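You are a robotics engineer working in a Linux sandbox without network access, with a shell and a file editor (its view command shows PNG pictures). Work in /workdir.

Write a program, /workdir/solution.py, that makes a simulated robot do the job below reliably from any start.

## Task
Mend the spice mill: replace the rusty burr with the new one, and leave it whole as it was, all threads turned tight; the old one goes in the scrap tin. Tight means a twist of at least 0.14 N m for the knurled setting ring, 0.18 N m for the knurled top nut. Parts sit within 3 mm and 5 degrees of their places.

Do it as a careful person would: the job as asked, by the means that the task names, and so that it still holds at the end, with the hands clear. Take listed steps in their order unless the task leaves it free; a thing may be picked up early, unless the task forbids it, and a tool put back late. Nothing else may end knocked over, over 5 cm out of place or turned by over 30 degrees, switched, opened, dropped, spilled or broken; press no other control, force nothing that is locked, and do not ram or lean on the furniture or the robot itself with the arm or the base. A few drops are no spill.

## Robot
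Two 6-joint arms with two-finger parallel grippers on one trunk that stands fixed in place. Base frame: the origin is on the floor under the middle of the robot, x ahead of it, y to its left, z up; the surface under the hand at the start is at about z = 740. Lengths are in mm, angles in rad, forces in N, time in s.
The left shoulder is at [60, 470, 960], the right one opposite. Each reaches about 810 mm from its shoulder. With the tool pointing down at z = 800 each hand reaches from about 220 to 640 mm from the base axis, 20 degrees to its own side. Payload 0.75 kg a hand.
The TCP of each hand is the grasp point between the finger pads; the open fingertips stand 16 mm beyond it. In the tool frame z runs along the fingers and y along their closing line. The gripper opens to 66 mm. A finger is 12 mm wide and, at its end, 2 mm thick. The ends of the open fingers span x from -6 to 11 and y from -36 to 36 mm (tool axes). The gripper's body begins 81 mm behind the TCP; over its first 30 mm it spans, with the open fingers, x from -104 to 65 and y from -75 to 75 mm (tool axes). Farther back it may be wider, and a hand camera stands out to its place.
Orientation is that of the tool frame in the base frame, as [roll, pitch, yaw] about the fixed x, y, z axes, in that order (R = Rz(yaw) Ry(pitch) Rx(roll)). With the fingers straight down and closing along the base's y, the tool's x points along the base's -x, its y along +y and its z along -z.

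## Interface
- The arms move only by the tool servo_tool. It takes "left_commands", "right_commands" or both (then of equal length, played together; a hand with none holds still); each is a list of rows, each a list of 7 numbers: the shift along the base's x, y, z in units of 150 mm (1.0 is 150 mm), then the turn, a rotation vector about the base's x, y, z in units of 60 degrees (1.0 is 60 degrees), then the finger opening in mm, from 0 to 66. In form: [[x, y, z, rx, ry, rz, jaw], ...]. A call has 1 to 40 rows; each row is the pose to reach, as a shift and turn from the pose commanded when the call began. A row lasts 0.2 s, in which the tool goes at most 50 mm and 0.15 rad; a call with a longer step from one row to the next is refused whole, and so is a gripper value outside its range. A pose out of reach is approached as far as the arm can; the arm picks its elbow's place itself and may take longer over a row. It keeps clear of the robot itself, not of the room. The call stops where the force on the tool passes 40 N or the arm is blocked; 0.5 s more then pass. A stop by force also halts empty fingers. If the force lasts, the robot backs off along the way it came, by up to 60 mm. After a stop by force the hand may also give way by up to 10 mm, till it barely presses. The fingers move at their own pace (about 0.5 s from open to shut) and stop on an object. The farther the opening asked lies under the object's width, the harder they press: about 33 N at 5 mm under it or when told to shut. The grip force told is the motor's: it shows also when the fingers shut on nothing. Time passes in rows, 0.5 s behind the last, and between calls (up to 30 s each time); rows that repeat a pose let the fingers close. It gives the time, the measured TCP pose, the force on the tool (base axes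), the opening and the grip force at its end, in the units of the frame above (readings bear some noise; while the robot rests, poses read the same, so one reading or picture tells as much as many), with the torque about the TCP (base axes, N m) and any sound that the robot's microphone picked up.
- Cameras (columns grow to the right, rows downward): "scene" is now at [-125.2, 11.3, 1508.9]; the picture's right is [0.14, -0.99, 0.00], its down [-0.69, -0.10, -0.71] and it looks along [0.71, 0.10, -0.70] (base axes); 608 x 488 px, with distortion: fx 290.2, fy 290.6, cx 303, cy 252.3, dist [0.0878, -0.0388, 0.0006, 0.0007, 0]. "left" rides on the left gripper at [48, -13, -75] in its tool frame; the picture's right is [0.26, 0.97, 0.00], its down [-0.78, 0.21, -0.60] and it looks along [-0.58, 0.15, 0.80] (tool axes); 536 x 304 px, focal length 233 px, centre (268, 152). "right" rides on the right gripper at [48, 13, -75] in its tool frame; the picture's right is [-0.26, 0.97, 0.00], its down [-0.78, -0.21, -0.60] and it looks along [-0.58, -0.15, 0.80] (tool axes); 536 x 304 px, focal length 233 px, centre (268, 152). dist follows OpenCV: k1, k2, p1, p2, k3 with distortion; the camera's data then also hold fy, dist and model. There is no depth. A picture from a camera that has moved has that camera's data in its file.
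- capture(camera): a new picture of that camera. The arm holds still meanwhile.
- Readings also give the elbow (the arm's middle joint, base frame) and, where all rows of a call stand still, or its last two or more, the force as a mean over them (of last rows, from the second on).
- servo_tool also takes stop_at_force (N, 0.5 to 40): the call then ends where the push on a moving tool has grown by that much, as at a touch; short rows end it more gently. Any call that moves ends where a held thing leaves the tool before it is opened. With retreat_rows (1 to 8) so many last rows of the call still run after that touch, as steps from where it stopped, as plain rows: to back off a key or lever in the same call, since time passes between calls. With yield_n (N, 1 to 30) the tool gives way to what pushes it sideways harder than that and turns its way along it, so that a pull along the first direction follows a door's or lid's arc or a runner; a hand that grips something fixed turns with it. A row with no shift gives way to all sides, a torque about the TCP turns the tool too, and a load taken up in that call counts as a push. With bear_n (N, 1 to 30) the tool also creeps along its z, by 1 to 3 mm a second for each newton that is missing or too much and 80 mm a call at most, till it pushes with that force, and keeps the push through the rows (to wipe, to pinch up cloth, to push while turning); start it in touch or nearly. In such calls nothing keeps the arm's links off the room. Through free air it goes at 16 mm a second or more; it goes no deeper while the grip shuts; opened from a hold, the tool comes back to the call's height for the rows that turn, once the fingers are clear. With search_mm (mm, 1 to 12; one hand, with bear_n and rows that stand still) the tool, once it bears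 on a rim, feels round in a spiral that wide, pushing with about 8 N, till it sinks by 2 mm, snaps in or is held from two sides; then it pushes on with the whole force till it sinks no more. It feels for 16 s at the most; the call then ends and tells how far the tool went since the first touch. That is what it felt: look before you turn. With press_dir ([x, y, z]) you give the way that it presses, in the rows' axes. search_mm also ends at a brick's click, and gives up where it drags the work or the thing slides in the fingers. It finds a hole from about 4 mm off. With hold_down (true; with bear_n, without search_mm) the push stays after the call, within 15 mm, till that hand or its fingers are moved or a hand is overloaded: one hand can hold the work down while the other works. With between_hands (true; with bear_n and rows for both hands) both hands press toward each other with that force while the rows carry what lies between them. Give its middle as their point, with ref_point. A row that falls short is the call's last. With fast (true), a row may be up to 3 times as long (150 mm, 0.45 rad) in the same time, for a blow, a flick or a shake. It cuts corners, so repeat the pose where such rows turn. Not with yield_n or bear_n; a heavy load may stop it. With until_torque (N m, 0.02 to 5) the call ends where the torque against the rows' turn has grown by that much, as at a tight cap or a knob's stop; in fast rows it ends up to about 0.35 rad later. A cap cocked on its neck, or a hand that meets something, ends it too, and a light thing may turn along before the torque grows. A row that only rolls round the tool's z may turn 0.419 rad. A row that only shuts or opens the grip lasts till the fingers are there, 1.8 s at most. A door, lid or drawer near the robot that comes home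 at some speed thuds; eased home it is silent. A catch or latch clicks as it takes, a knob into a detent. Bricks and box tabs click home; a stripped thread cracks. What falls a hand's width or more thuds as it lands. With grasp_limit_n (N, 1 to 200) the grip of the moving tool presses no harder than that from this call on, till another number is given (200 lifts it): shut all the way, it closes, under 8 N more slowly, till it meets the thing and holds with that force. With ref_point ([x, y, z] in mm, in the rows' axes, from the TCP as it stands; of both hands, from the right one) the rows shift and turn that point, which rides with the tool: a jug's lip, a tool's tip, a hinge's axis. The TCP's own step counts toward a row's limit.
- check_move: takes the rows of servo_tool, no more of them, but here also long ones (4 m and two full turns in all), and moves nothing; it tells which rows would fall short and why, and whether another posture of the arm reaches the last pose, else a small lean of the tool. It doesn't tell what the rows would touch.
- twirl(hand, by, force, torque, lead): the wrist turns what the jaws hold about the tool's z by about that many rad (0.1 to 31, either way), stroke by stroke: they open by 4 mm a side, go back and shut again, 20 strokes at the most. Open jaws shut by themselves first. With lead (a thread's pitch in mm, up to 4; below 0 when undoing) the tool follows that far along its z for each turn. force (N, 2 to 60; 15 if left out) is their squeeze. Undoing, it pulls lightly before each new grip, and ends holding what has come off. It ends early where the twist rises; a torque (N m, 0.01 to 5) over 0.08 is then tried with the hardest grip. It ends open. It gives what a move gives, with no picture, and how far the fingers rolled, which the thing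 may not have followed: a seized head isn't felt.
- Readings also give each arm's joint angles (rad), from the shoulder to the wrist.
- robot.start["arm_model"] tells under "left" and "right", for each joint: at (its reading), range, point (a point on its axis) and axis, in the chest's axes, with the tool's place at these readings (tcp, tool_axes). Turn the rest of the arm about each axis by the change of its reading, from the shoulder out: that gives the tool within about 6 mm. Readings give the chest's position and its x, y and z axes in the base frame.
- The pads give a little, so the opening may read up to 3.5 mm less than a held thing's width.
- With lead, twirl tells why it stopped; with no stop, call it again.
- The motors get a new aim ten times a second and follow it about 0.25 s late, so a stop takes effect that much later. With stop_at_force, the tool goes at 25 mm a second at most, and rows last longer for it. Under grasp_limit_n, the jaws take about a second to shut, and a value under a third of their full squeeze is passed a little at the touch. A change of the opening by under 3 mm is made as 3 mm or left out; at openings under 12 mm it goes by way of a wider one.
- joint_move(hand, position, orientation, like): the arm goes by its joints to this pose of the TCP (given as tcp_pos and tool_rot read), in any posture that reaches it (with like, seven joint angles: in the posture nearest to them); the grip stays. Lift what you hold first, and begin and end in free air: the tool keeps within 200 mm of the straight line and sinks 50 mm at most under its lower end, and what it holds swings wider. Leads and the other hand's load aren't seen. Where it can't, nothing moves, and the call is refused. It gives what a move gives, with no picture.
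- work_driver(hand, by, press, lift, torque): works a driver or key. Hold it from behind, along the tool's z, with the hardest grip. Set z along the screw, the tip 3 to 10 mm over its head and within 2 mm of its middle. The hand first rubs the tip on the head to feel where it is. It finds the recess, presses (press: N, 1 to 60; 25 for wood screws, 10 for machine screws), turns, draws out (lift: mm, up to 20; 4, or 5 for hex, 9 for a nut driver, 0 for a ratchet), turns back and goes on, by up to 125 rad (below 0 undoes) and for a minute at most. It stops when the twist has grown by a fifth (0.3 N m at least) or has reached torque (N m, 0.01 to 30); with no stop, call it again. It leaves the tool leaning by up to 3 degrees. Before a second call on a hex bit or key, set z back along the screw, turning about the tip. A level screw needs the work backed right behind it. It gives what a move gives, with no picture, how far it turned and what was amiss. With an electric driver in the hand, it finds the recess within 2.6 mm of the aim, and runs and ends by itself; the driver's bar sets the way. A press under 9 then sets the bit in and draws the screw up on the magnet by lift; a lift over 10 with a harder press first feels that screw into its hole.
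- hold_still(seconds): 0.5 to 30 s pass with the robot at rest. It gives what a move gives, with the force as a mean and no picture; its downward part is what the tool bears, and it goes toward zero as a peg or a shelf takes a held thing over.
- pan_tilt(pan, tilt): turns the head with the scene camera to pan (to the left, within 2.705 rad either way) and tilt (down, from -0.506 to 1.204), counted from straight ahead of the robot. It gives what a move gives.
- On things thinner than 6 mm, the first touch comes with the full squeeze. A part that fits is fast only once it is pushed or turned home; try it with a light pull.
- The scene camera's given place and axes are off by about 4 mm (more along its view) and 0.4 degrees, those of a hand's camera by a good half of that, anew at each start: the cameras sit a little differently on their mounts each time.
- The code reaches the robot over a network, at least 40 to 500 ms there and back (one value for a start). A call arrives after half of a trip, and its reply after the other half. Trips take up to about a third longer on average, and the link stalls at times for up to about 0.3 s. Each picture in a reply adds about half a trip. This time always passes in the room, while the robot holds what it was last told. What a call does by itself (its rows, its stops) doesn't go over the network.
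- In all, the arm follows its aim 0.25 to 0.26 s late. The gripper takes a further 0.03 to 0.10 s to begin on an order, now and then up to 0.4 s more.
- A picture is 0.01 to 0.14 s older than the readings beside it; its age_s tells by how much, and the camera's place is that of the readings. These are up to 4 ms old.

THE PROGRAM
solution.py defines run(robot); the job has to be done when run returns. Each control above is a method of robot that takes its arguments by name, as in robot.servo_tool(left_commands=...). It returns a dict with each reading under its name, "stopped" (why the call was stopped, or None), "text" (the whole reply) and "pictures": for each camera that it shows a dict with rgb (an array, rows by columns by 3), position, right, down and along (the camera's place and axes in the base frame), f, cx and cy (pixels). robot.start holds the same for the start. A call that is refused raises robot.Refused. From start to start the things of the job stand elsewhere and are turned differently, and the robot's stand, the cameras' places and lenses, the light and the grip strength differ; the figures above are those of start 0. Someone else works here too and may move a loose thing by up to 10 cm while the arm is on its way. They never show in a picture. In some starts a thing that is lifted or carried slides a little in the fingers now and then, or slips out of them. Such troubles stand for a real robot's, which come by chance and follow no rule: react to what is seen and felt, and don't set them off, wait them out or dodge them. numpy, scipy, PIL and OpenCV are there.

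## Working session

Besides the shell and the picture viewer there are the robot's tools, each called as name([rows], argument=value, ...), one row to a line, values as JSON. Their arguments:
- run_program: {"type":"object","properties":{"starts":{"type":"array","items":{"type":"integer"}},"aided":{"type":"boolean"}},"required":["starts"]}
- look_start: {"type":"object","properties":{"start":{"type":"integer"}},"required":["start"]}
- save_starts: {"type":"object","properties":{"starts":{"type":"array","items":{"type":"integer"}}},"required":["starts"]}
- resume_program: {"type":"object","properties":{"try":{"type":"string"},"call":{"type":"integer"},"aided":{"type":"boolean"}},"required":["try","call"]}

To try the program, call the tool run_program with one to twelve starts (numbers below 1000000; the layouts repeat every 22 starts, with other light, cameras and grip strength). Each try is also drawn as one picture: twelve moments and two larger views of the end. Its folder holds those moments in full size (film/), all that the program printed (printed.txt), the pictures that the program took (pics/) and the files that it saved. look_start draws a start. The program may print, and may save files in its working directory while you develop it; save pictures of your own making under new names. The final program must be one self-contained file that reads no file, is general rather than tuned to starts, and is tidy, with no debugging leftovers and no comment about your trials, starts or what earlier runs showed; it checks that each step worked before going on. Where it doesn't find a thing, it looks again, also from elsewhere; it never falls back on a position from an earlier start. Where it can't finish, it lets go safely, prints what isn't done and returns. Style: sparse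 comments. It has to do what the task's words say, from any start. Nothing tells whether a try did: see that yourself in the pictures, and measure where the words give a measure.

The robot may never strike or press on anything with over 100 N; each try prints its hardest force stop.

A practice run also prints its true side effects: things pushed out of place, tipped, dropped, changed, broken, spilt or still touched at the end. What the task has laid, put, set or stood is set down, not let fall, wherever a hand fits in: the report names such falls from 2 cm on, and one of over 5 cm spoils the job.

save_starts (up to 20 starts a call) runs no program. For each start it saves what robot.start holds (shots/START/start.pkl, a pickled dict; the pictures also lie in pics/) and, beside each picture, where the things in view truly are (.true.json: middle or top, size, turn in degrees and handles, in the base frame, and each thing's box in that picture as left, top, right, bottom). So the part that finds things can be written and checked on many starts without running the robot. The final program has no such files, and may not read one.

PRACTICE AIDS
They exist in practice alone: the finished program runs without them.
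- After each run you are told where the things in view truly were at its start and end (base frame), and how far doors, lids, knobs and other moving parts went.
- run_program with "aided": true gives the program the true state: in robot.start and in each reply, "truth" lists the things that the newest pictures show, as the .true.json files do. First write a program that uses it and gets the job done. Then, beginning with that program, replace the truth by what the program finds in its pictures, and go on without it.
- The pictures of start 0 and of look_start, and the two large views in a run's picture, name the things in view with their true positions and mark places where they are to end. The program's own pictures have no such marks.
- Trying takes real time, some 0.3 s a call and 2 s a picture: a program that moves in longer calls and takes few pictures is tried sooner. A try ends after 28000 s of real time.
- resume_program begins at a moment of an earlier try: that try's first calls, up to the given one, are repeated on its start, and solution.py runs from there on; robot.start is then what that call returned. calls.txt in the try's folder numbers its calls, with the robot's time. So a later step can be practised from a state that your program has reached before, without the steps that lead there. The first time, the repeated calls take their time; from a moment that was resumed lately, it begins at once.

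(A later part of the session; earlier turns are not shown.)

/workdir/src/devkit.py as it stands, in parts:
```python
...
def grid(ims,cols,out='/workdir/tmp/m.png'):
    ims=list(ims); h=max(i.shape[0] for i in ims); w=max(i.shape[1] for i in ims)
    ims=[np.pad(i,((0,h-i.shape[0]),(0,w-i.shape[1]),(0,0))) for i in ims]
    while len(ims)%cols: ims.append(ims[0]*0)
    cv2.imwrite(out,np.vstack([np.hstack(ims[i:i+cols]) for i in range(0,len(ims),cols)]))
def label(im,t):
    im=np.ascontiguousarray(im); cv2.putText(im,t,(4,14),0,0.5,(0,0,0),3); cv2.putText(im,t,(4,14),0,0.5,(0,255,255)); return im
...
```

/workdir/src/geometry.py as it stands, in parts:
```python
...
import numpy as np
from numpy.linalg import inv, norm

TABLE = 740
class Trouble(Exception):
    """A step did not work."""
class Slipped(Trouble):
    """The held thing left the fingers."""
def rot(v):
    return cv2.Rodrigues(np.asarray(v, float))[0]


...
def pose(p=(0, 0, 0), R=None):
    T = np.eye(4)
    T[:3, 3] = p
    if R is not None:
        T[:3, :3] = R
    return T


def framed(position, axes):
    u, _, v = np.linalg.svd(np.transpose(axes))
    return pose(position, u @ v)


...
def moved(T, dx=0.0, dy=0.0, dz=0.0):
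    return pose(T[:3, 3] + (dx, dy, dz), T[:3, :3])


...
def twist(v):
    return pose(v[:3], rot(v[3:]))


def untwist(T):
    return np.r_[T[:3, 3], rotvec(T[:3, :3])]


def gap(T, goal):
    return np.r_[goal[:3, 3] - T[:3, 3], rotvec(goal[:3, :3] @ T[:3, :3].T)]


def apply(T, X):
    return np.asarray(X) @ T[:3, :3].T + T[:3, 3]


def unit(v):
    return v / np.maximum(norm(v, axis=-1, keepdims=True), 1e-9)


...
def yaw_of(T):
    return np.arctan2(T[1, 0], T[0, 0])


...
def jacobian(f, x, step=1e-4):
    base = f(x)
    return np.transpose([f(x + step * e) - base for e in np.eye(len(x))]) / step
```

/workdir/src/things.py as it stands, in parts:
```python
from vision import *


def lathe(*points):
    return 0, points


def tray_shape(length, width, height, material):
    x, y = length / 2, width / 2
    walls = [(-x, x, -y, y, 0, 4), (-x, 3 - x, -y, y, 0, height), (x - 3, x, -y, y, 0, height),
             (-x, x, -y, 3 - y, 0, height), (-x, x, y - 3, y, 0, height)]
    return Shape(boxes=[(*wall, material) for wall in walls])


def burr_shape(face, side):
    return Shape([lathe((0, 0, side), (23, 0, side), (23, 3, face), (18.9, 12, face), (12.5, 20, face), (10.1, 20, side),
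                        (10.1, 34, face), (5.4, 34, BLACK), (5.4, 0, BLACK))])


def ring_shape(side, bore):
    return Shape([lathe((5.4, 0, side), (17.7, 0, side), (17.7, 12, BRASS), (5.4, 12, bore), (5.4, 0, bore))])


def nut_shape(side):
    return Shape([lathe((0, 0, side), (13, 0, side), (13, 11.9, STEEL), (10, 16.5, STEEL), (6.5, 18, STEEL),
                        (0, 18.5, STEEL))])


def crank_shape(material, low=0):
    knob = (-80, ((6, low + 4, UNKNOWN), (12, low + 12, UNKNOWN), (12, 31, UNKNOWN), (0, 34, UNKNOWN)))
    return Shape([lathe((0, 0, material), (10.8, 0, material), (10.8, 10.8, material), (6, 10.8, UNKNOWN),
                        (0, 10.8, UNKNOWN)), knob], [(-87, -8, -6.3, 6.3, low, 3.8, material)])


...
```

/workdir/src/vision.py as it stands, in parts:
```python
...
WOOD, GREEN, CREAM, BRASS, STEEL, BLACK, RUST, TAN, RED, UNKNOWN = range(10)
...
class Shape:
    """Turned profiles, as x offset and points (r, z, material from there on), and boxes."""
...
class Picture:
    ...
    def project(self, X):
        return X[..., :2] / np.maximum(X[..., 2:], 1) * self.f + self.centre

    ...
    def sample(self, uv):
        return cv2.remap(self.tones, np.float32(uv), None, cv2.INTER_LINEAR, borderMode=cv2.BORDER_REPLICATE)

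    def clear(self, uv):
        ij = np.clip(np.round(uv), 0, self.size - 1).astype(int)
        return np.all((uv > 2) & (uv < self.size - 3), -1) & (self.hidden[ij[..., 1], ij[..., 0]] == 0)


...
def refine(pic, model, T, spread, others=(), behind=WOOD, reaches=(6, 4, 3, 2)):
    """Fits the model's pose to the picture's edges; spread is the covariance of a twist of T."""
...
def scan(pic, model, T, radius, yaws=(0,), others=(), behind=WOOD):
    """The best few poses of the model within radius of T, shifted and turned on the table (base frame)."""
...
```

```bash
cd /workdir/src; cat > arm.py <<'E'
from things import *

DOWN = np.diag([-1.0, 1, -1])
OPEN, FINGERTIP, TRANSIT = 66, 16, TABLE + 202
ROW_UNITS = np.r_[[150] * 3, [np.pi / 3] * 3]
JOINTS = [0, 1, 3, 4, 5, 6]
FINGER = np.array([(10.5, 0, 15.5), (10.5, 2, 15.5), (-2, 0, 16), (25, 60, -42), (23, 18, -33), (-30, 1, -80),
                   (-30, 60, -80), (22, 1, -60)])

# How far each joint trails its aim: by weight, by sliding friction, and before it breaks loose.
SAG = np.array([0, -0.018, -0.011, 0.001, 0.001, 0])
DRAG = np.array([0.004, 0.0135, 0.009, 0.001, 0.002, 0.006])
STICK = np.array([0.009, 0.020, 0.015, 0.007, 0.008, 0.013])
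SAG_GAIN = np.array([0.1, 0.25, 0.2, 0.05, 0.05, 0.05])
TRIMS = [3], [4], [3, 4], [3, 4, 5], [0, 3, 4], [1, 3, 4], [2, 3, 4], [0, 1, 3, 4, 5], [0, 2, 3, 4, 5], list(range(6))

# Unknown errors of the readings: the arm's base, its joints' zeros, the camera's mount, the flex under load.
ERROR_SPREAD = np.r_[[4] * 3, [0.008] * 3, [0.04] * 6, [3] * 3, [0.005] * 3, [0.015] * 2]
ERROR_DRIFT = np.r_[[0.5] * 3, [0.001] * 3, [0.001] * 6, [0.03] * 3, [0.0001] * 3, [0.001] * 2]


class Link:
    """Passes calls to the robot and keeps the arms' readings up to date."""

    def __init__(self, robot):
        self.robot, self.last, self.arms = robot, robot.start, []

    def call(self, name, **arguments):
        try:
            reply = getattr(self.robot, name)(**arguments)
        except self.robot.Refused as refusal:
            raise Trouble(f'the robot refused a call ({refusal})') from refusal
        if 'left_tcp_pos' in reply:
            self.last = reply
            for arm in self.arms:
                arm.update()
        return reply

    def capture(self, camera):
        return Picture(self.call('capture', camera=camera)['pictures'][camera])


class Arm:
    """One arm: its chain, the errors of its readings, and moves that allow for its soft joints."""

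    def __init__(self, link, side):
        self.link, self.side = link, side
        model, chest = link.robot.start['arm_model'][side], np.array(link.last['chest position'])
        self.home, self.limits, self.axes = (np.array(model[key])[JOINTS] for key in ('at', 'range', 'axis'))
        self.points, self.axes = np.array(model['point'])[JOINTS] + chest, unit(self.axes)
        self.end = framed(model['tcp'] + chest, model['tool_axes'])
        self.errors, self.doubt = 0 * ERROR_SPREAD, np.diag(ERROR_SPREAD ** 2)
        self.sag, self.jaw, self.held, self.grip = SAG, OPEN, None, None
        self.update()
        self.aim = self.aim_for(self.q)
        self.mount = inv(self.read) @ Picture(link.robot.start['pictures'][side]).camera
        link.arms.append(self)

    def reading(self, name):
        return np.array(self.link.last[f'{self.side}_{name}'])

    def update(self):
        roll, pitch, yaw = self.reading('tool_rot')
        self.read = pose(self.reading('tcp_pos'), rot((0, 0, yaw)) @ rot((0, pitch, 0)) @ rot((roll, 0, 0)))
        self.q = self.solve(self.read, self.reading('joint angles')[JOINTS], stay=3e3)

    def chain(self, q):
        """The nominal tool pose, and each joint's axis and a point on it."""
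        T, axes, points = np.eye(4), [], []
        for axis, point, angle in zip(self.axes, self.points, q - self.home):
            axes.append(T[:3, :3] @ axis)
            points.append(apply(T, point))
            R = rot(axis * angle)
            T = T @ pose(point - R @ point, R)
        return T @ self.end, np.array(axes), np.array(points)

    def nominal(self, q):
        return self.chain(q)[0]

    def solve(self, goal, q, stay=0.01):
        scale, start = np.array([1, 1, 1, 200, 200, 200]), q
        for _ in range(30):
            T, axes, points = self.chain(q)
            J = np.c_[np.cross(axes, T[:3, 3] - points), axes] * scale
            step = np.linalg.solve(J @ J.T + (stay + 30) * np.eye(6), J @ (gap(T, goal) * scale) + stay * (start - q))
            q = q + step * 0.3 / max(abs(step).max(), 0.3)
            q[2] = max(q[2], 0.06)
            if abs(step).max() < 1e-5:
                break
        return q

    def levers(self, q):
        """Level distances of the wrist from the shoulder and the elbow, in half metres."""
        T, _, points = self.chain(q)
        return norm((apply(T, (0, 0, -200)) - points[1:3])[:, :2], axis=1) / 500

    def offsets(self, q, errors):
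        return errors[6:12] + np.r_[0, errors[18:] * (self.levers(q) - (1, 0.5)), 0, 0, 0]

    def forward(self, q, errors=None):
        errors = self.errors if errors is None else errors
        return twist(errors[:6]) @ self.nominal(q + self.offsets(q, errors))

    def inverse(self, goal, q):
        for _ in range(2):
            offsets = self.offsets(q, self.errors)
            q = self.solve(inv(twist(self.errors[:6])) @ goal, q + offsets) - offsets
        return q

    @property
    def tool(self):
        return self.forward(self.q)

    @property
    def lens(self):
        return self.mount @ twist(self.errors[12:18])

    def camera(self, q, errors):
        return self.forward(q, errors) @ self.mount @ twist(errors[12:18])

    def bearing(self, point):
        return np.arctan2(point[1] - self.points[0, 1], point[0] - self.points[0, 0])

    def stance(self, point, lean=0.0, roll=0.0, tip=(0, 0, 0)):
        """Joint angles that put the tool's point tip there, leaning outward as asked, or more where reach needs it."""
        bearing = self.bearing(point)
        for lean in np.arange(lean, 1.2, 0.05):
            R = rot((0, 0, bearing)) @ rot((0, -lean, 0)) @ rot((0, 0, roll)) @ DOWN
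            goal = pose(point - R @ tip, R)
            q = self.inverse(goal, np.array([bearing * self.axes[0, 2], 0.4, 1.3, 0, 1.4, roll]))
            within = np.all((q > self.limits[:, 0] + 0.03) & (q < self.limits[:, 1] - 0.03))
            if within and norm(gap(self.forward(q), goal)[:3]) < 0.5 and q[2] > 0.25 and q[4] > 0.35:
                return q
        raise Trouble(f'the {self.side} arm does not reach {np.round(point)}')

    def lean_of(self, q):
        return np.arccos(np.clip(-self.forward(q)[2, 2], -1, 1))

    def raised(self, q, dz):
        return self.inverse(moved(self.forward(q), dz=dz), q)

    def look(self):
        pic = self.link.capture(self.side)
        pic.q, pic.camera = self.q, self.camera(self.q, self.errors)
        finger = FINGER + (0, self.reading('opening') / 2 + 0.8 * bool(self.held), 0)
        for side in (1, -1):
            corners = np.maximum(apply(inv(self.lens), finger * (1, side, 1)), (-np.inf, -np.inf, 5))
            cv2.fillConvexPoly(pic.hidden, cv2.convexHull(np.int32(np.round(pic.project(corners)))), 1)
        pic.hidden = cv2.dilate(pic.hidden, np.ones((7, 7), np.uint8))
        return pic

    def load(self, q):
        return np.array([1, 0.15 + 0.85 * self.levers(q)[0], 1, 1, 1, 1])

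    def aim_for(self, q, way=0):
        return q + (self.sag + way * DRAG) * self.load(q)

    def anchor(self):
        """A joint move on the spot, after which the commanded pose is known exactly."""
        aim = self.aim_for(self.q)
        T = self.nominal(aim)
        angles = np.array([np.arctan2(T[2, 1], T[2, 2]), -np.arcsin(T[2, 0]), yaw_of(T)])
        self.link.call('joint_move', hand=self.side, position=T[:3, 3].tolist(), orientation=angles.tolist(),
                       like=self.reading('joint angles').tolist())
        self.aim = aim

    def send(self, aims, jaw=None, **options):
        """Sends joint aims as rows; tells whether they ran to their end without a stop that options asked for."""
        self.jaw = self.jaw if jaw is None else jaw
        steps = []
        for last, aim in zip([self.aim] + aims, aims):
            way = gap(self.nominal(last), self.nominal(aim))
            parts = int(max(norm(way[:3]) / 44, norm(way[3:]) / (0.14 if np.any(aim[:5] != last[:5]) else 0.39))) + 1
            steps += list(np.linspace(last, aim, parts + 1)[1:])
        while steps:
            now, steps, origin = steps[:40], steps[40:], self.nominal(self.aim)
            rows = [(gap(origin, self.nominal(aim)) / ROW_UNITS).tolist() + [float(self.jaw)] for aim in now]
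            reply = self.link.call('servo_tool', **{f'{self.side}_commands': rows}, **options)
            self.aim, stop = now[-1], reply['stopped']
            if stop or 'out of reach' in reply['text']:
                self.anchor()
            if self.held and ('left the tool' in (stop or '') or self.reading('opening') < self.held.width - 7):
                raise Slipped(f'the {self.held.name} left the fingers')
            if stop and not options:
                raise Trouble(f'the {self.side} arm was stopped ({stop})')
            if stop:
                return False
        return True

    def relax(self, jaw=None):
        """Takes the strain off the joints, then sets the fingers."""
        aim = self.aim_for(self.q)
        self.send([aim, aim], jaw)

    def roll(self, angle, step=0.38, jaw=None, **options):
        goal = np.r_[self.aim[:5], angle]
        aims = np.linspace(self.aim, goal, int(abs(angle - self.aim[5]) / step) + 2)[1:]
        aims[:, :5] = self.aim[:5]
        return self.send(list(aims), jaw, **options)

    def go(self, goal, speed=160, jaw=None, free=True):
        """Moves in a straight line, each joint aimed beyond by its sag and its friction."""
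        ends = np.array([self.q, goal])
        start, end = (self.forward(np.r_[q[:5], 0]) for q in ends)
        way, spin = gap(start, end), goal[5] - self.q[5]
        count = int(max(norm(way[:3]) / (speed * 0.2), (norm(way[3:]) + abs(spin)) / 0.13)) + 1
        path, aims, plain = [self.q], [], np.r_[self.q[:5], 0]
        for share in np.linspace(0, 1, count + 1)[1:]:
            plain = self.inverse(pose(start[:3, 3] + way[:3] * share, rot(way[3:] * share) @ start[:3, :3]), plain)
            path.append(plain + np.r_[[0] * 5, ends[0, 5] + spin * share])
            sense = np.clip((path[-1] - path[-2]) / 0.002, -1, 1)
            aims.append(self.aim_for(path[-1], sense))
        self.send(aims, jaw)
        if free:
            ran = (abs(self.q - ends[0]) > 0.015) & (abs(sense) == 1)
            self.sag = self.sag + ran * SAG_GAIN * np.clip(goal - self.q, -0.02, 0.02)

    def overhead(self, q):
        """The stance above q in which the fingers and their load clear everything on the table."""
        x, y, z = self.forward(q)[:3, 3]
        level = TRANSIT + (self.held.grip if self.held else FINGERTIP)
        return q if z > level - 4 else self.stance((x, y, level), self.lean_of(q), np.clip(q[5], -2.9, 2.9))

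    def rise(self, speed=160):
        above = self.overhead(self.q)
        if above is not self.q:
            self.go(above, speed)

    def travel(self, goal, jaw=None):
        self.rise()
        above = self.overhead(goal)
        if abs(above[5] - self.q[5]) > 1.5:
            self.roll(above[5])
        self.go(above, 200, jaw)
        if above is not goal:
            self.go(goal)

    def settle(self, goal, tip=(0, 0, 0), across=1.0, along=1.5, tries=3):
        """Brings the tool's point tip to its place, moving as few of the sticky big joints as will do."""
        target, scale = self.forward(goal) @ pose(tip), 1 / np.array([across, across, along, 0.015, 0.015, 0.025])

        def miss(q):
            return gap(self.forward(q) @ pose(tip), target) * scale

        for _ in range(tries):
            left = miss(self.q)
            if abs(left).max() < 1:
                break
            J = -jacobian(miss, self.q)
            for joints in TRIMS:
                step = np.zeros(6)
                step[joints] = np.linalg.lstsq(J[:, joints], left, rcond=None)[0]
                if abs(left - J @ step).max() < 0.8:
                    break
            wanted, sense = goal if len(joints) == 6 else self.q + step, np.sign(step)
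            aim = self.aim_for(wanted, sense)
            kick = sense * np.maximum((STICK - DRAG) * self.load(self.q) - abs(step), 0)
            self.send([aim + kick, aim, aim])
            self.sag = self.sag + abs(sense) * 0.25 * np.clip(wanted - self.q, -0.008, 0.008)


class Survey:
    """Sights of one thing at rest, from which its place and the errors of the arm's readings are fitted together."""

    def __init__(self, arm, place, spread):
        self.arm, self.origin, self.sights = arm, place, []
        self.x = self.prior = np.r_[arm.errors, np.zeros(6)]
        self.doubt = block_diag(arm.doubt + np.diag(ERROR_DRIFT ** 2), np.diag(np.square(spread)))
        self.root = np.linalg.cholesky(inv(self.doubt)).T

    @property
    def place(self):
        return self.origin @ twist(self.x[-6:])

    def seen(self, q, x):
        return inv(self.arm.camera(q, x[:-6])) @ self.origin @ twist(x[-6:])

    def expect(self, q):
        """The thing's pose in the camera's frame, and the covariance of its twist."""
        T = self.seen(q, self.x)
        J = jacobian(lambda x: untwist(inv(T) @ self.seen(q, x)), self.x)
        return T, J @ self.doubt @ J.T + self.wobble(T)

    @staticmethod
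    def wobble(T):
        shift = block_diag(T[:3, :3].T, T[:3, :3].T)
        shift[:3, 3:] = -T[:3, :3].T @ np.cross(np.eye(3), T[:3, 3])
        return shift @ np.diag(np.r_[[0.4] * 3, [0.002] * 3] ** 2) @ shift.T

    def add(self, q, fit):
        weight = np.linalg.cholesky(inv(inv(fit.info + 1e-4 * np.eye(6)) + self.wobble(fit.pose))).T
        self.sights.append((q, inv(fit.pose), weight))

        def misses(x):
            out = [weight @ untwist(back @ self.seen(q, x)) for q, back, weight in self.sights]
            return np.concatenate([r / (1 + r @ r / 40) ** 0.25 for r in out] + [self.root @ (x - self.prior)])

        for _ in range(3):
            J = jacobian(misses, self.x)
            self.doubt = inv(J.T @ J)
            self.x = self.x - self.doubt @ J.T @ misses(self.x)
        return norm(misses(self.x)[6 * len(self.sights) - 6:][:6])

    def keep(self):
        self.arm.errors, self.arm.doubt = self.x[:-6], self.doubt[:-6, :-6]
        return self.place
E
sed -i 's/^from numpy.linalg import inv, norm/from numpy.linalg import inv, norm\nfrom scipy.linalg import block_diag/' geometry.py
cat > _t1.py <<'E'
from devkit import *
from arm import *
D=pickle.load(open('/workdir/tmp/data1.pkl','rb'))
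for c in D['caps']:
    if c['tag'] in ('nut','crank','ring','hopper','burr'): continue
    print(c['run'],c['i'],c['tag'],c['jaw'],np.round(c['last']['left_tcp_pos']),end=' | ')
E
python3 _t1.py | cut -c1-7000; cat ../shapefit.py | head -40
```

```text
008 85  24.9 [458. 100. 919.] | 008 87  24.9 [458. 100. 920.] | 008 92  24.3 [458. 100. 919.] | 008 100  24.3 [458. 100. 919.] | 008 109  24.9 [458. 100. 918.] | 009 11  24.9 [459. 100. 925.] | 009 26  24.3 [459.  98. 924.] | 009 41  24.3 [459.  99. 925.] | 009 50  24.9 [462. 100. 930.] | 009 53  24.9 [460.  99. 956.] | 009 56  24.9 [396. 166. 960.] | 009 59  24.9 [324. 382. 774.] | 009 61  24.9 [329. 381. 757.] | 009 64  66.0 [330. 379. 802.] | 010 1  66.0 [390. 170. 960.] | 010 17  22.2 [458.  99. 913.] | 010 19 crankheld 22.2 [460.  99. 952.] | 010 21 crankheld 22.2 [396. 168. 947.] | 010 23 crankheld 22.2 [311. 244. 902.] | 010 25  22.2 [313. 243. 772.] | 010 28  21.9 [315. 241. 759.] | 010 32  66.0 [318. 238. 807.] | 010 66  35.1 [459.  99. 894.] | 010 78  34.5 [458. 100. 902.] | 010 93  34.2 [458. 100. 901.] | 011 1  34.2 [458. 100. 901.] | 011 9  34.5 [459.  99. 901.] | 011 18  35.1 [458.  99. 902.] | 011 25  34.2 [458.  99. 902.] | 011 32  34.2 [459.  99. 903.] | 011 39  35.1 [458. 100. 901.] | 011 48  34.8 [458. 100. 903.] | 011 56  34.2 [458.  99. 903.] | 011 65  34.8 [457. 101. 904.] | 011 73  35.1 [458. 100. 906.] | 011 80  34.2 [458.  99. 908.] | 011 88  34.2 [458. 100. 905.] | 011 96  34.8 [458.  99. 908.] | 011 99 ringheld 34.8 [456.  98. 948.] | 011 101 ringheld 34.8 [457.  98. 951.] | 011 103 ringheld 34.8 [394. 168. 952.] | 011 105 ringheld 34.8 [400. 329. 902.] | 011 107  34.8 [402. 330. 768.] | 011 110  34.8 [402. 329. 760.] | 011 114  65.7 [403. 328. 809.] | 011 116 ringtable 65.7 [393. 334. 786.] |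 011 118 ringtable 65.7 [403. 324. 787.] | 011 120 ringtable 65.7 [394. 359. 783.] | 012 1  65.7 [460. 102. 952.] | 012 17 hopperheld 23.4 [459. 100. 876.] | 012 19 hopperheld 23.4 [458. 100. 901.] | 012 21 hopperheld 23.4 [459. 100. 932.] | 012 23 hopperheld 23.4 [458. 100. 972.] | 012 25 hopperheld 23.4 [437. 160. 970.] | 012 28 hopperheld 23.4 [510. 276. 851.] | 012 30  23.4 [513. 276. 804.] | 012 33  23.4 [514. 275. 793.] | 012 37  66.0 [516. 274. 842.] | 012 40 hoppertable 66.0 [486. 252. 854.] | 012 42 hoppertable 66.0 [464. 290. 845.] | 013 1  66.0 [457. 100. 953.] | 013 6 burrheld 19.8 [458. 102. 851.] | 013 8 burrheld 19.8 [457. 102. 897.] | 013 10 burrheld 18.9 [456. 103. 958.] | 013 12 burrheld 18.9 [406. 150. 958.] | 013 14 burrheld 18.9 [385. 112. 949.] | 013 16 burrheld 18.9 [481.  78. 961.] | 013 24  18.9 [455. 104. 936.] | 013 36  18.9 [458. 102. 942.] | 013 44  18.9 [459. 100. 942.] | 013 52  18.9 [457. 102. 936.] | 013 69  18.9 [457. 103. 938.] | 013 72  18.9 [457. 104. 851.] | 013 75  39.9 [457. 103. 944.] | 014 1  39.9 [456. 103. 944.] | 014 10  23.4 [515. 274. 792.] | 014 13 hopperheld 23.4 [457. 101. 971.] | 014 15 hopperheld 23.4 [457. 100. 926.] | 014 17  23.4 [458. 101. 904.] | 014 19  20.4 [458. 100. 872.] | 014 22  41.4 [459. 100. 954.] | 014 28  35.1 [405. 328. 758.] | 014 34  35.1 [460. 101. 922.] | 014 38  35.1 [458. 103. 902.] | 014 40  35.1 [458. 103. 902.] | 014 42  34.8 [457. 101. 900.] | 014 47  34.2 [458. 101. 901.] | 014 52  34.5 [460. 101. 900.] | 014 58  34.8 [458. 101. 900.] | 014 66  54.3 [459. 101. 900.] | 015 1  54.3 [459. 102. 953.] | 015 3 ringback 66.0 [459. 102. 951.] | 015 6 crankpre 66.0 [315. 242. 800.] | 015 11 crankheld 21.9 [316. 242. 758.] | 015 13 crankheld 21.9 [313. 242. 945.] | 015 15 crankheld 21.9 [459. 102. 938.]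 | 015 17  21.9 [459. 102. 920.] | 015 19  21.9 [459. 102. 920.] | 015 22 crankback 39.9 [458. 102. 952.] | 015 25 nutpre 39.9 [328. 380. 799.] | 015 29 nutheld 24.9 [330. 381. 759.] | 015 31 nutheld 24.9 [328. 379. 948.] | 015 33 nutheld 24.9 [458. 102. 947.] | 015 35 nutheld 24.9 [459. 100. 944.] | 015 37  24.9 [458. 102. 930.] | 015 39  24.9 [457. 101. 927.] | 015 44  24.3 [458. 101. 928.] | 015 49  24.6 [457. 102. 926.] | 015 54  24.9 [457. 101. 926.] | 015 59  24.6 [456. 101. 926.] | 015 64  24.3 [457. 101. 926.] | 015 69  24.9 [457. 101. 924.] | 015 75  24.9 [458. 102. 924.] | 015 77  24.9 [458. 102. 924.] | 015 79  24.9 [458. 102. 924.] | 015 81  24.9 [458. 101. 924.] | 015 83  24.6 [459. 102. 924.] | 015 85  24.3 [459. 102. 924.] | 015 87  24.3 [459. 102. 924.] | 015 89  24.3 [459. 102. 924.] | 015 91  24.6 [459. 102. 924.] | 015 93  24.6 [459. 101. 924.] | 015 95  24.9 [458. 101. 924.] | 015 97  24.6 [458. 101. 924.] | 015 99  24.3 [457. 101. 925.] | 015 101  24.6 [456. 102. 925.] | 015 103  24.0 [455. 103. 925.] | 015 105  23.7 [454. 104. 925.] | 015 107  22.2 [455. 106. 925.] | 015 109  20.7 [455. 107. 926.] | 015 111  18.0 [456. 108. 926.] | 015 114  0.0 [460. 118. 927.] | 015 116  0.0 [460. 117. 927.] | 015 118  0.0 [460. 118. 927.] | 015 120  0.0 [460. 118. 927.] | 015 122  0.0 [459. 118. 927.] | 015 124  0.0 [459. 118. 927.] | 015 126  0.0 [460. 118. 927.] | 015 128  0.0 [461. 118. 928.] | 015 130  0.0 [461. 118. 928.] | 015 132  0.0 [460. 118. 928.] | 015 134  0.0 [461. 117. 928.] | 015 136  0.0 [460. 117. 928.] | 015 138  42.3 [461. 124. 933.] | 
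from dev import *
from arm import *
from scipy.spatial import cKDTree
def shapefit(build,p0,sig,views,iters=4,posesig=(0.6,0.003),free=None,verbose=True):
    """views: list of [pic, T(obj in cam), others]; joint fit of shape params and small per-view pose."""
    names=list(p0); x0=np.array([p0[k] for k in names],float); x=x0.copy(); s=np.array([sig.get(k,3.) for k in names])
    P=np.diag([1/posesig[0]**2]*3+[1/posesig[1]**2]*3)
    for it in range(iters):
        sh=build(dict(zip(names,x))); H=np.diag(1/s**2); g=(x0-x)/s**2; pert=[build(dict(zip(names,x+0.05*e))) for e in np.eye(len(x))]; shares=[]
        reach=[6,4,3,2][min(it,3)]
        for pic,T,others in views:
            f=refine(pic,sh,T,P,others,reaches=(reach+1,reach,reach))
            if f is None: continue
            shares.append(f.share); now=f.pose
            X,uv,n,c=outline(pic,sh,now,others); shift,real=find_edges(pic,uv,n,c,reach)
            Y=apply(now,X); pull=np.c_[n,-(n*Y[:,:2]).sum(1)/Y[:,2]]*pic.f/Y[:,2:]@now[:3,:3]; Jp=np.c_[pull,np.cross(X,pull)]
            eye=inv(now)[:3,3]; Js=[]
            for ps in pert:
                A,t=ps.edges(eye,1.0); k=cKDTree(A).query(X)[1]; d=A[k]-X; d-=t[k]*(d*t[k]).sum(1)[:,None]
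                Js.append((pull*d).sum(1)/0.05)
            A,t=sh.edges(eye,1.0); k=cKDTree(A).query(X)[1]; d=A[k]-X; d-=t[k]*(d*t[k]).sum(1)[:,None]
            Js=np.array(Js).T-((pull*d).sum(1)/0.05)[:,None]; ok=np.abs(Js).max(1)<2.5*pic.f/Y[:,2]
            w=ok*real/(1+(shift/(reach/2))**2)**2
            A=Jp.T@(w[:,None]*Jp)+P; B=Jp.T@(w[:,None]*Js); bp=Jp.T@(w*shift)-P@untwist(inv(T)@now)
            H+=Js.T@(w[:,None]*Js)-B.T@np.linalg.solve(A,B); g+=Js.T@(w*shift)-B.T@np.linalg.solve(A,bp)
        x=x+np.clip(np.linalg.solve(H,g),-3,3)
        if verbose: print('share %.2f'%np.mean(shares))
    sd=np.sqrt(np.diag(inv(H)))
    print({k:round(float(v),1) for k,v in zip(names,x)}); print('weak:',[k for k,e in zip(names,sd) if e>0.5])
    return dict(zip(names,x))
class FakeRobot: pass
def fake_arm(model,r,side,pic):
    R=FakeRobot(); R.start=dict(r,arm_model=model); L=Link(R); a=Arm(L,side); L.arms=[a]
    a.mount=inv(a.read)@pose(pic['position'],camR(pic)); return a
```

```bash
cd /workdir/src; python3 - <<'E'
import re
s=open('things.py').read()
s=s[:s.index('BODY =')]
s+='''def body_shape():
    return Shape([lathe((66, 0, GREEN), (66, 5.9, GREEN), (57, 12, GREEN), (43, 22, GREEN), (37, 36, GREEN),
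                        (37, 58, GREEN), (42.2, 65, GREEN), (42.2, 68.3, GREEN), (32.2, 73, GREEN), (32.2, 87.2, GREEN),
                        (31.2, 88.3, GREEN), (27.5, 88.3, STEEL), (24.7, 88.3, BLACK), (24.7, 70, BLACK),
                        (5, 70, UNKNOWN), (5, SHOULDER, UNKNOWN), (3, SHOULDER, UNKNOWN), (3, TIP, UNKNOWN),
                        (0, TIP, UNKNOWN))], [(-13, 13, -70, -36, 14, 34, UNKNOWN)])


def hopper_shape():
    bowl = lathe((33, 7, CREAM), (33, 0, CREAM), (37.7, 0, CREAM), (39.8, 16, CREAM), (46.3, 28, CREAM),
                 (50.5, 38, CREAM), (51.3, 53.2, GREEN), (52, 54.5, GREEN), (51, 56, GREEN), (49.5, 54.4, CREAM),
                 (45, 36, CREAM), (33, 16, CREAM), (26.6, 9.6, CREAM), (26.6, 7, CREAM), (33, 7, CREAM))
    boss = lathe((0, 43, GREEN), (11.7, 43, GREEN), (11.7, 56, GREEN), (6, 56, UNKNOWN), (0, 56, UNKNOWN))
    return Shape([bowl, boss], [(9, 49, -6.4, 6.4, 44, 55, GREEN), (-49, -9, -6.4, 6.4, 44, 55, GREEN)])


@dataclass(eq=False)
class Thing:
    name: str
    shape: Shape
    height: float
    radius: float
    period: float = 0       # the turn after which it looks the same; 0 if it is round
    middle: float = 0       # x of its middle, from its axis
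    fitted: Shape = None    # its looks on the mill, where bright metal mirrors other things
    seat: float = 0         # height of its foot on the mill
    bore: float = 0         # height of its bore's mouth above its foot
    grip: float = 0         # height of the TCP above its foot
    width: float = 0        # between the fingers
    berth: float = 0        # room that the hand needs between it and the rest of the mill
    lean: float = 0
    pitch: float = 0
    thread: float = 0
    torque: float = 0


def burr(name, shape):
    return Thing(name, shape, 34, 23, seat=70, grip=39, width=19.5, berth=150, lean=0.2)


MILL = Thing('mill', body_shape(), 183, 66, 2 * np.pi)
TRAY = Thing('tray', tray_shape(100, 100, 12, TAN), 34, 70, np.pi / 2)
TIN = Thing('scrap tin', tray_shape(120, 110, 30, RED), 34, 80, np.pi)
OLD_BURR, NEW_BURR = burr('rusty burr', burr_shape(RUST, RUST)), burr('new burr', burr_shape(STEEL, STEEL))
HOPPER = Thing('hopper', hopper_shape(), 56, 52, np.pi, seat=82, bore=43, grip=50, width=23.4, berth=160)
RING = Thing('setting ring', ring_shape(RUST, BLACK), 12, 18, fitted=ring_shape(BRASS, UNKNOWN), seat=138, grip=19,
             width=34.7, berth=180, pitch=1.5, thread=5, torque=0.14)
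CRANK = Thing('crank', crank_shape(BLACK), 34, 52, 2 * np.pi, middle=-40, seat=150, grip=19, width=22, berth=180)
NUT = Thing('top nut', nut_shape(RUST), 18.5, 13, fitted=nut_shape(STEEL), seat=161, grip=18.5, width=24.6, berth=210,
            pitch=1, thread=6.3, torque=0.18)
DROOPING_CRANK = crank_shape(UNKNOWN, low=-16)
'''
s=s.replace("from vision import *\n","from vision import *\n\n# Heights of the spindle's shoulder and tip above the table, and of the tray's and the tin's floor.\nSHOULDER, TIP, FLOOR = 161, 172, 4\n")
open('things.py','w').write(s)
s=open('vision.py').read()
s+='''

def best_fit(pic, model, T, spread, radius, yaws, others=(), reaches=(6, 4, 3, 2)):
    fits = [refine(pic, model, inv(pic.camera) @ start, spread, others, reaches=reaches)
            for start in scan(pic, model, T, radius, yaws, others)]
    return max(filter(None, fits), key=lambda fit: fit.likeness, default=None)


def bare_table(pic, cell=5):
    """Points of the table in front of the robot, and how far each is from anything that is not bare wood."""
    x, y = np.meshgrid(np.arange(270, 800, cell), np.arange(-400, 700, cell))
    points = np.dstack([x, y, TABLE + 0 * x]).astype(float)
    uv = pic.project(apply(inv(pic.camera), points))
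    odd = (pic.sample(uv) - np.median(pic.sample(uv), (0, 1))) * (0.35, 1, 1)
    bare = cv2.medianBlur(np.uint8((norm(odd, axis=-1) < 0.3) & pic.clear(uv)), 3)
    return points.reshape(-1, 3), cell * cv2.distanceTransform(bare, cv2.DIST_L2, 5).ravel()
'''
open('vision.py','w').write(s)
E
cat > _v.py <<'E'
from devkit import *
ims=[]
for s in range(0,22,2):
    st=pickle.load(open(f'/workdir/shots/{s}/start.pkl','rb')); pic=Picture(st['pictures']['scene'])
    P,room=bare_table(pic); P=P.reshape(220,106,3); room=room.reshape(220,106)
    uv=pic.project(apply(inv(pic.camera),P)); im=cv2.remap(pic.rgb[...,::-1],np.float32(uv),None,cv2.INTER_LINEAR)
    m=im.copy(); m[room==0]=(255,0,0); m[room>60]=m[room>60]//2+np.uint8([0,100,0])
    im=np.vstack([im.transpose(1,0,2)[::-1,::-1],m.transpose(1,0,2)[::-1,::-1]])
    ims.append(label(cv2.resize(im,None,fx=1.8,fy=1.8),str(s)))
grid(ims,4)
E
python3 _v.py
```

```text
(no output)
```

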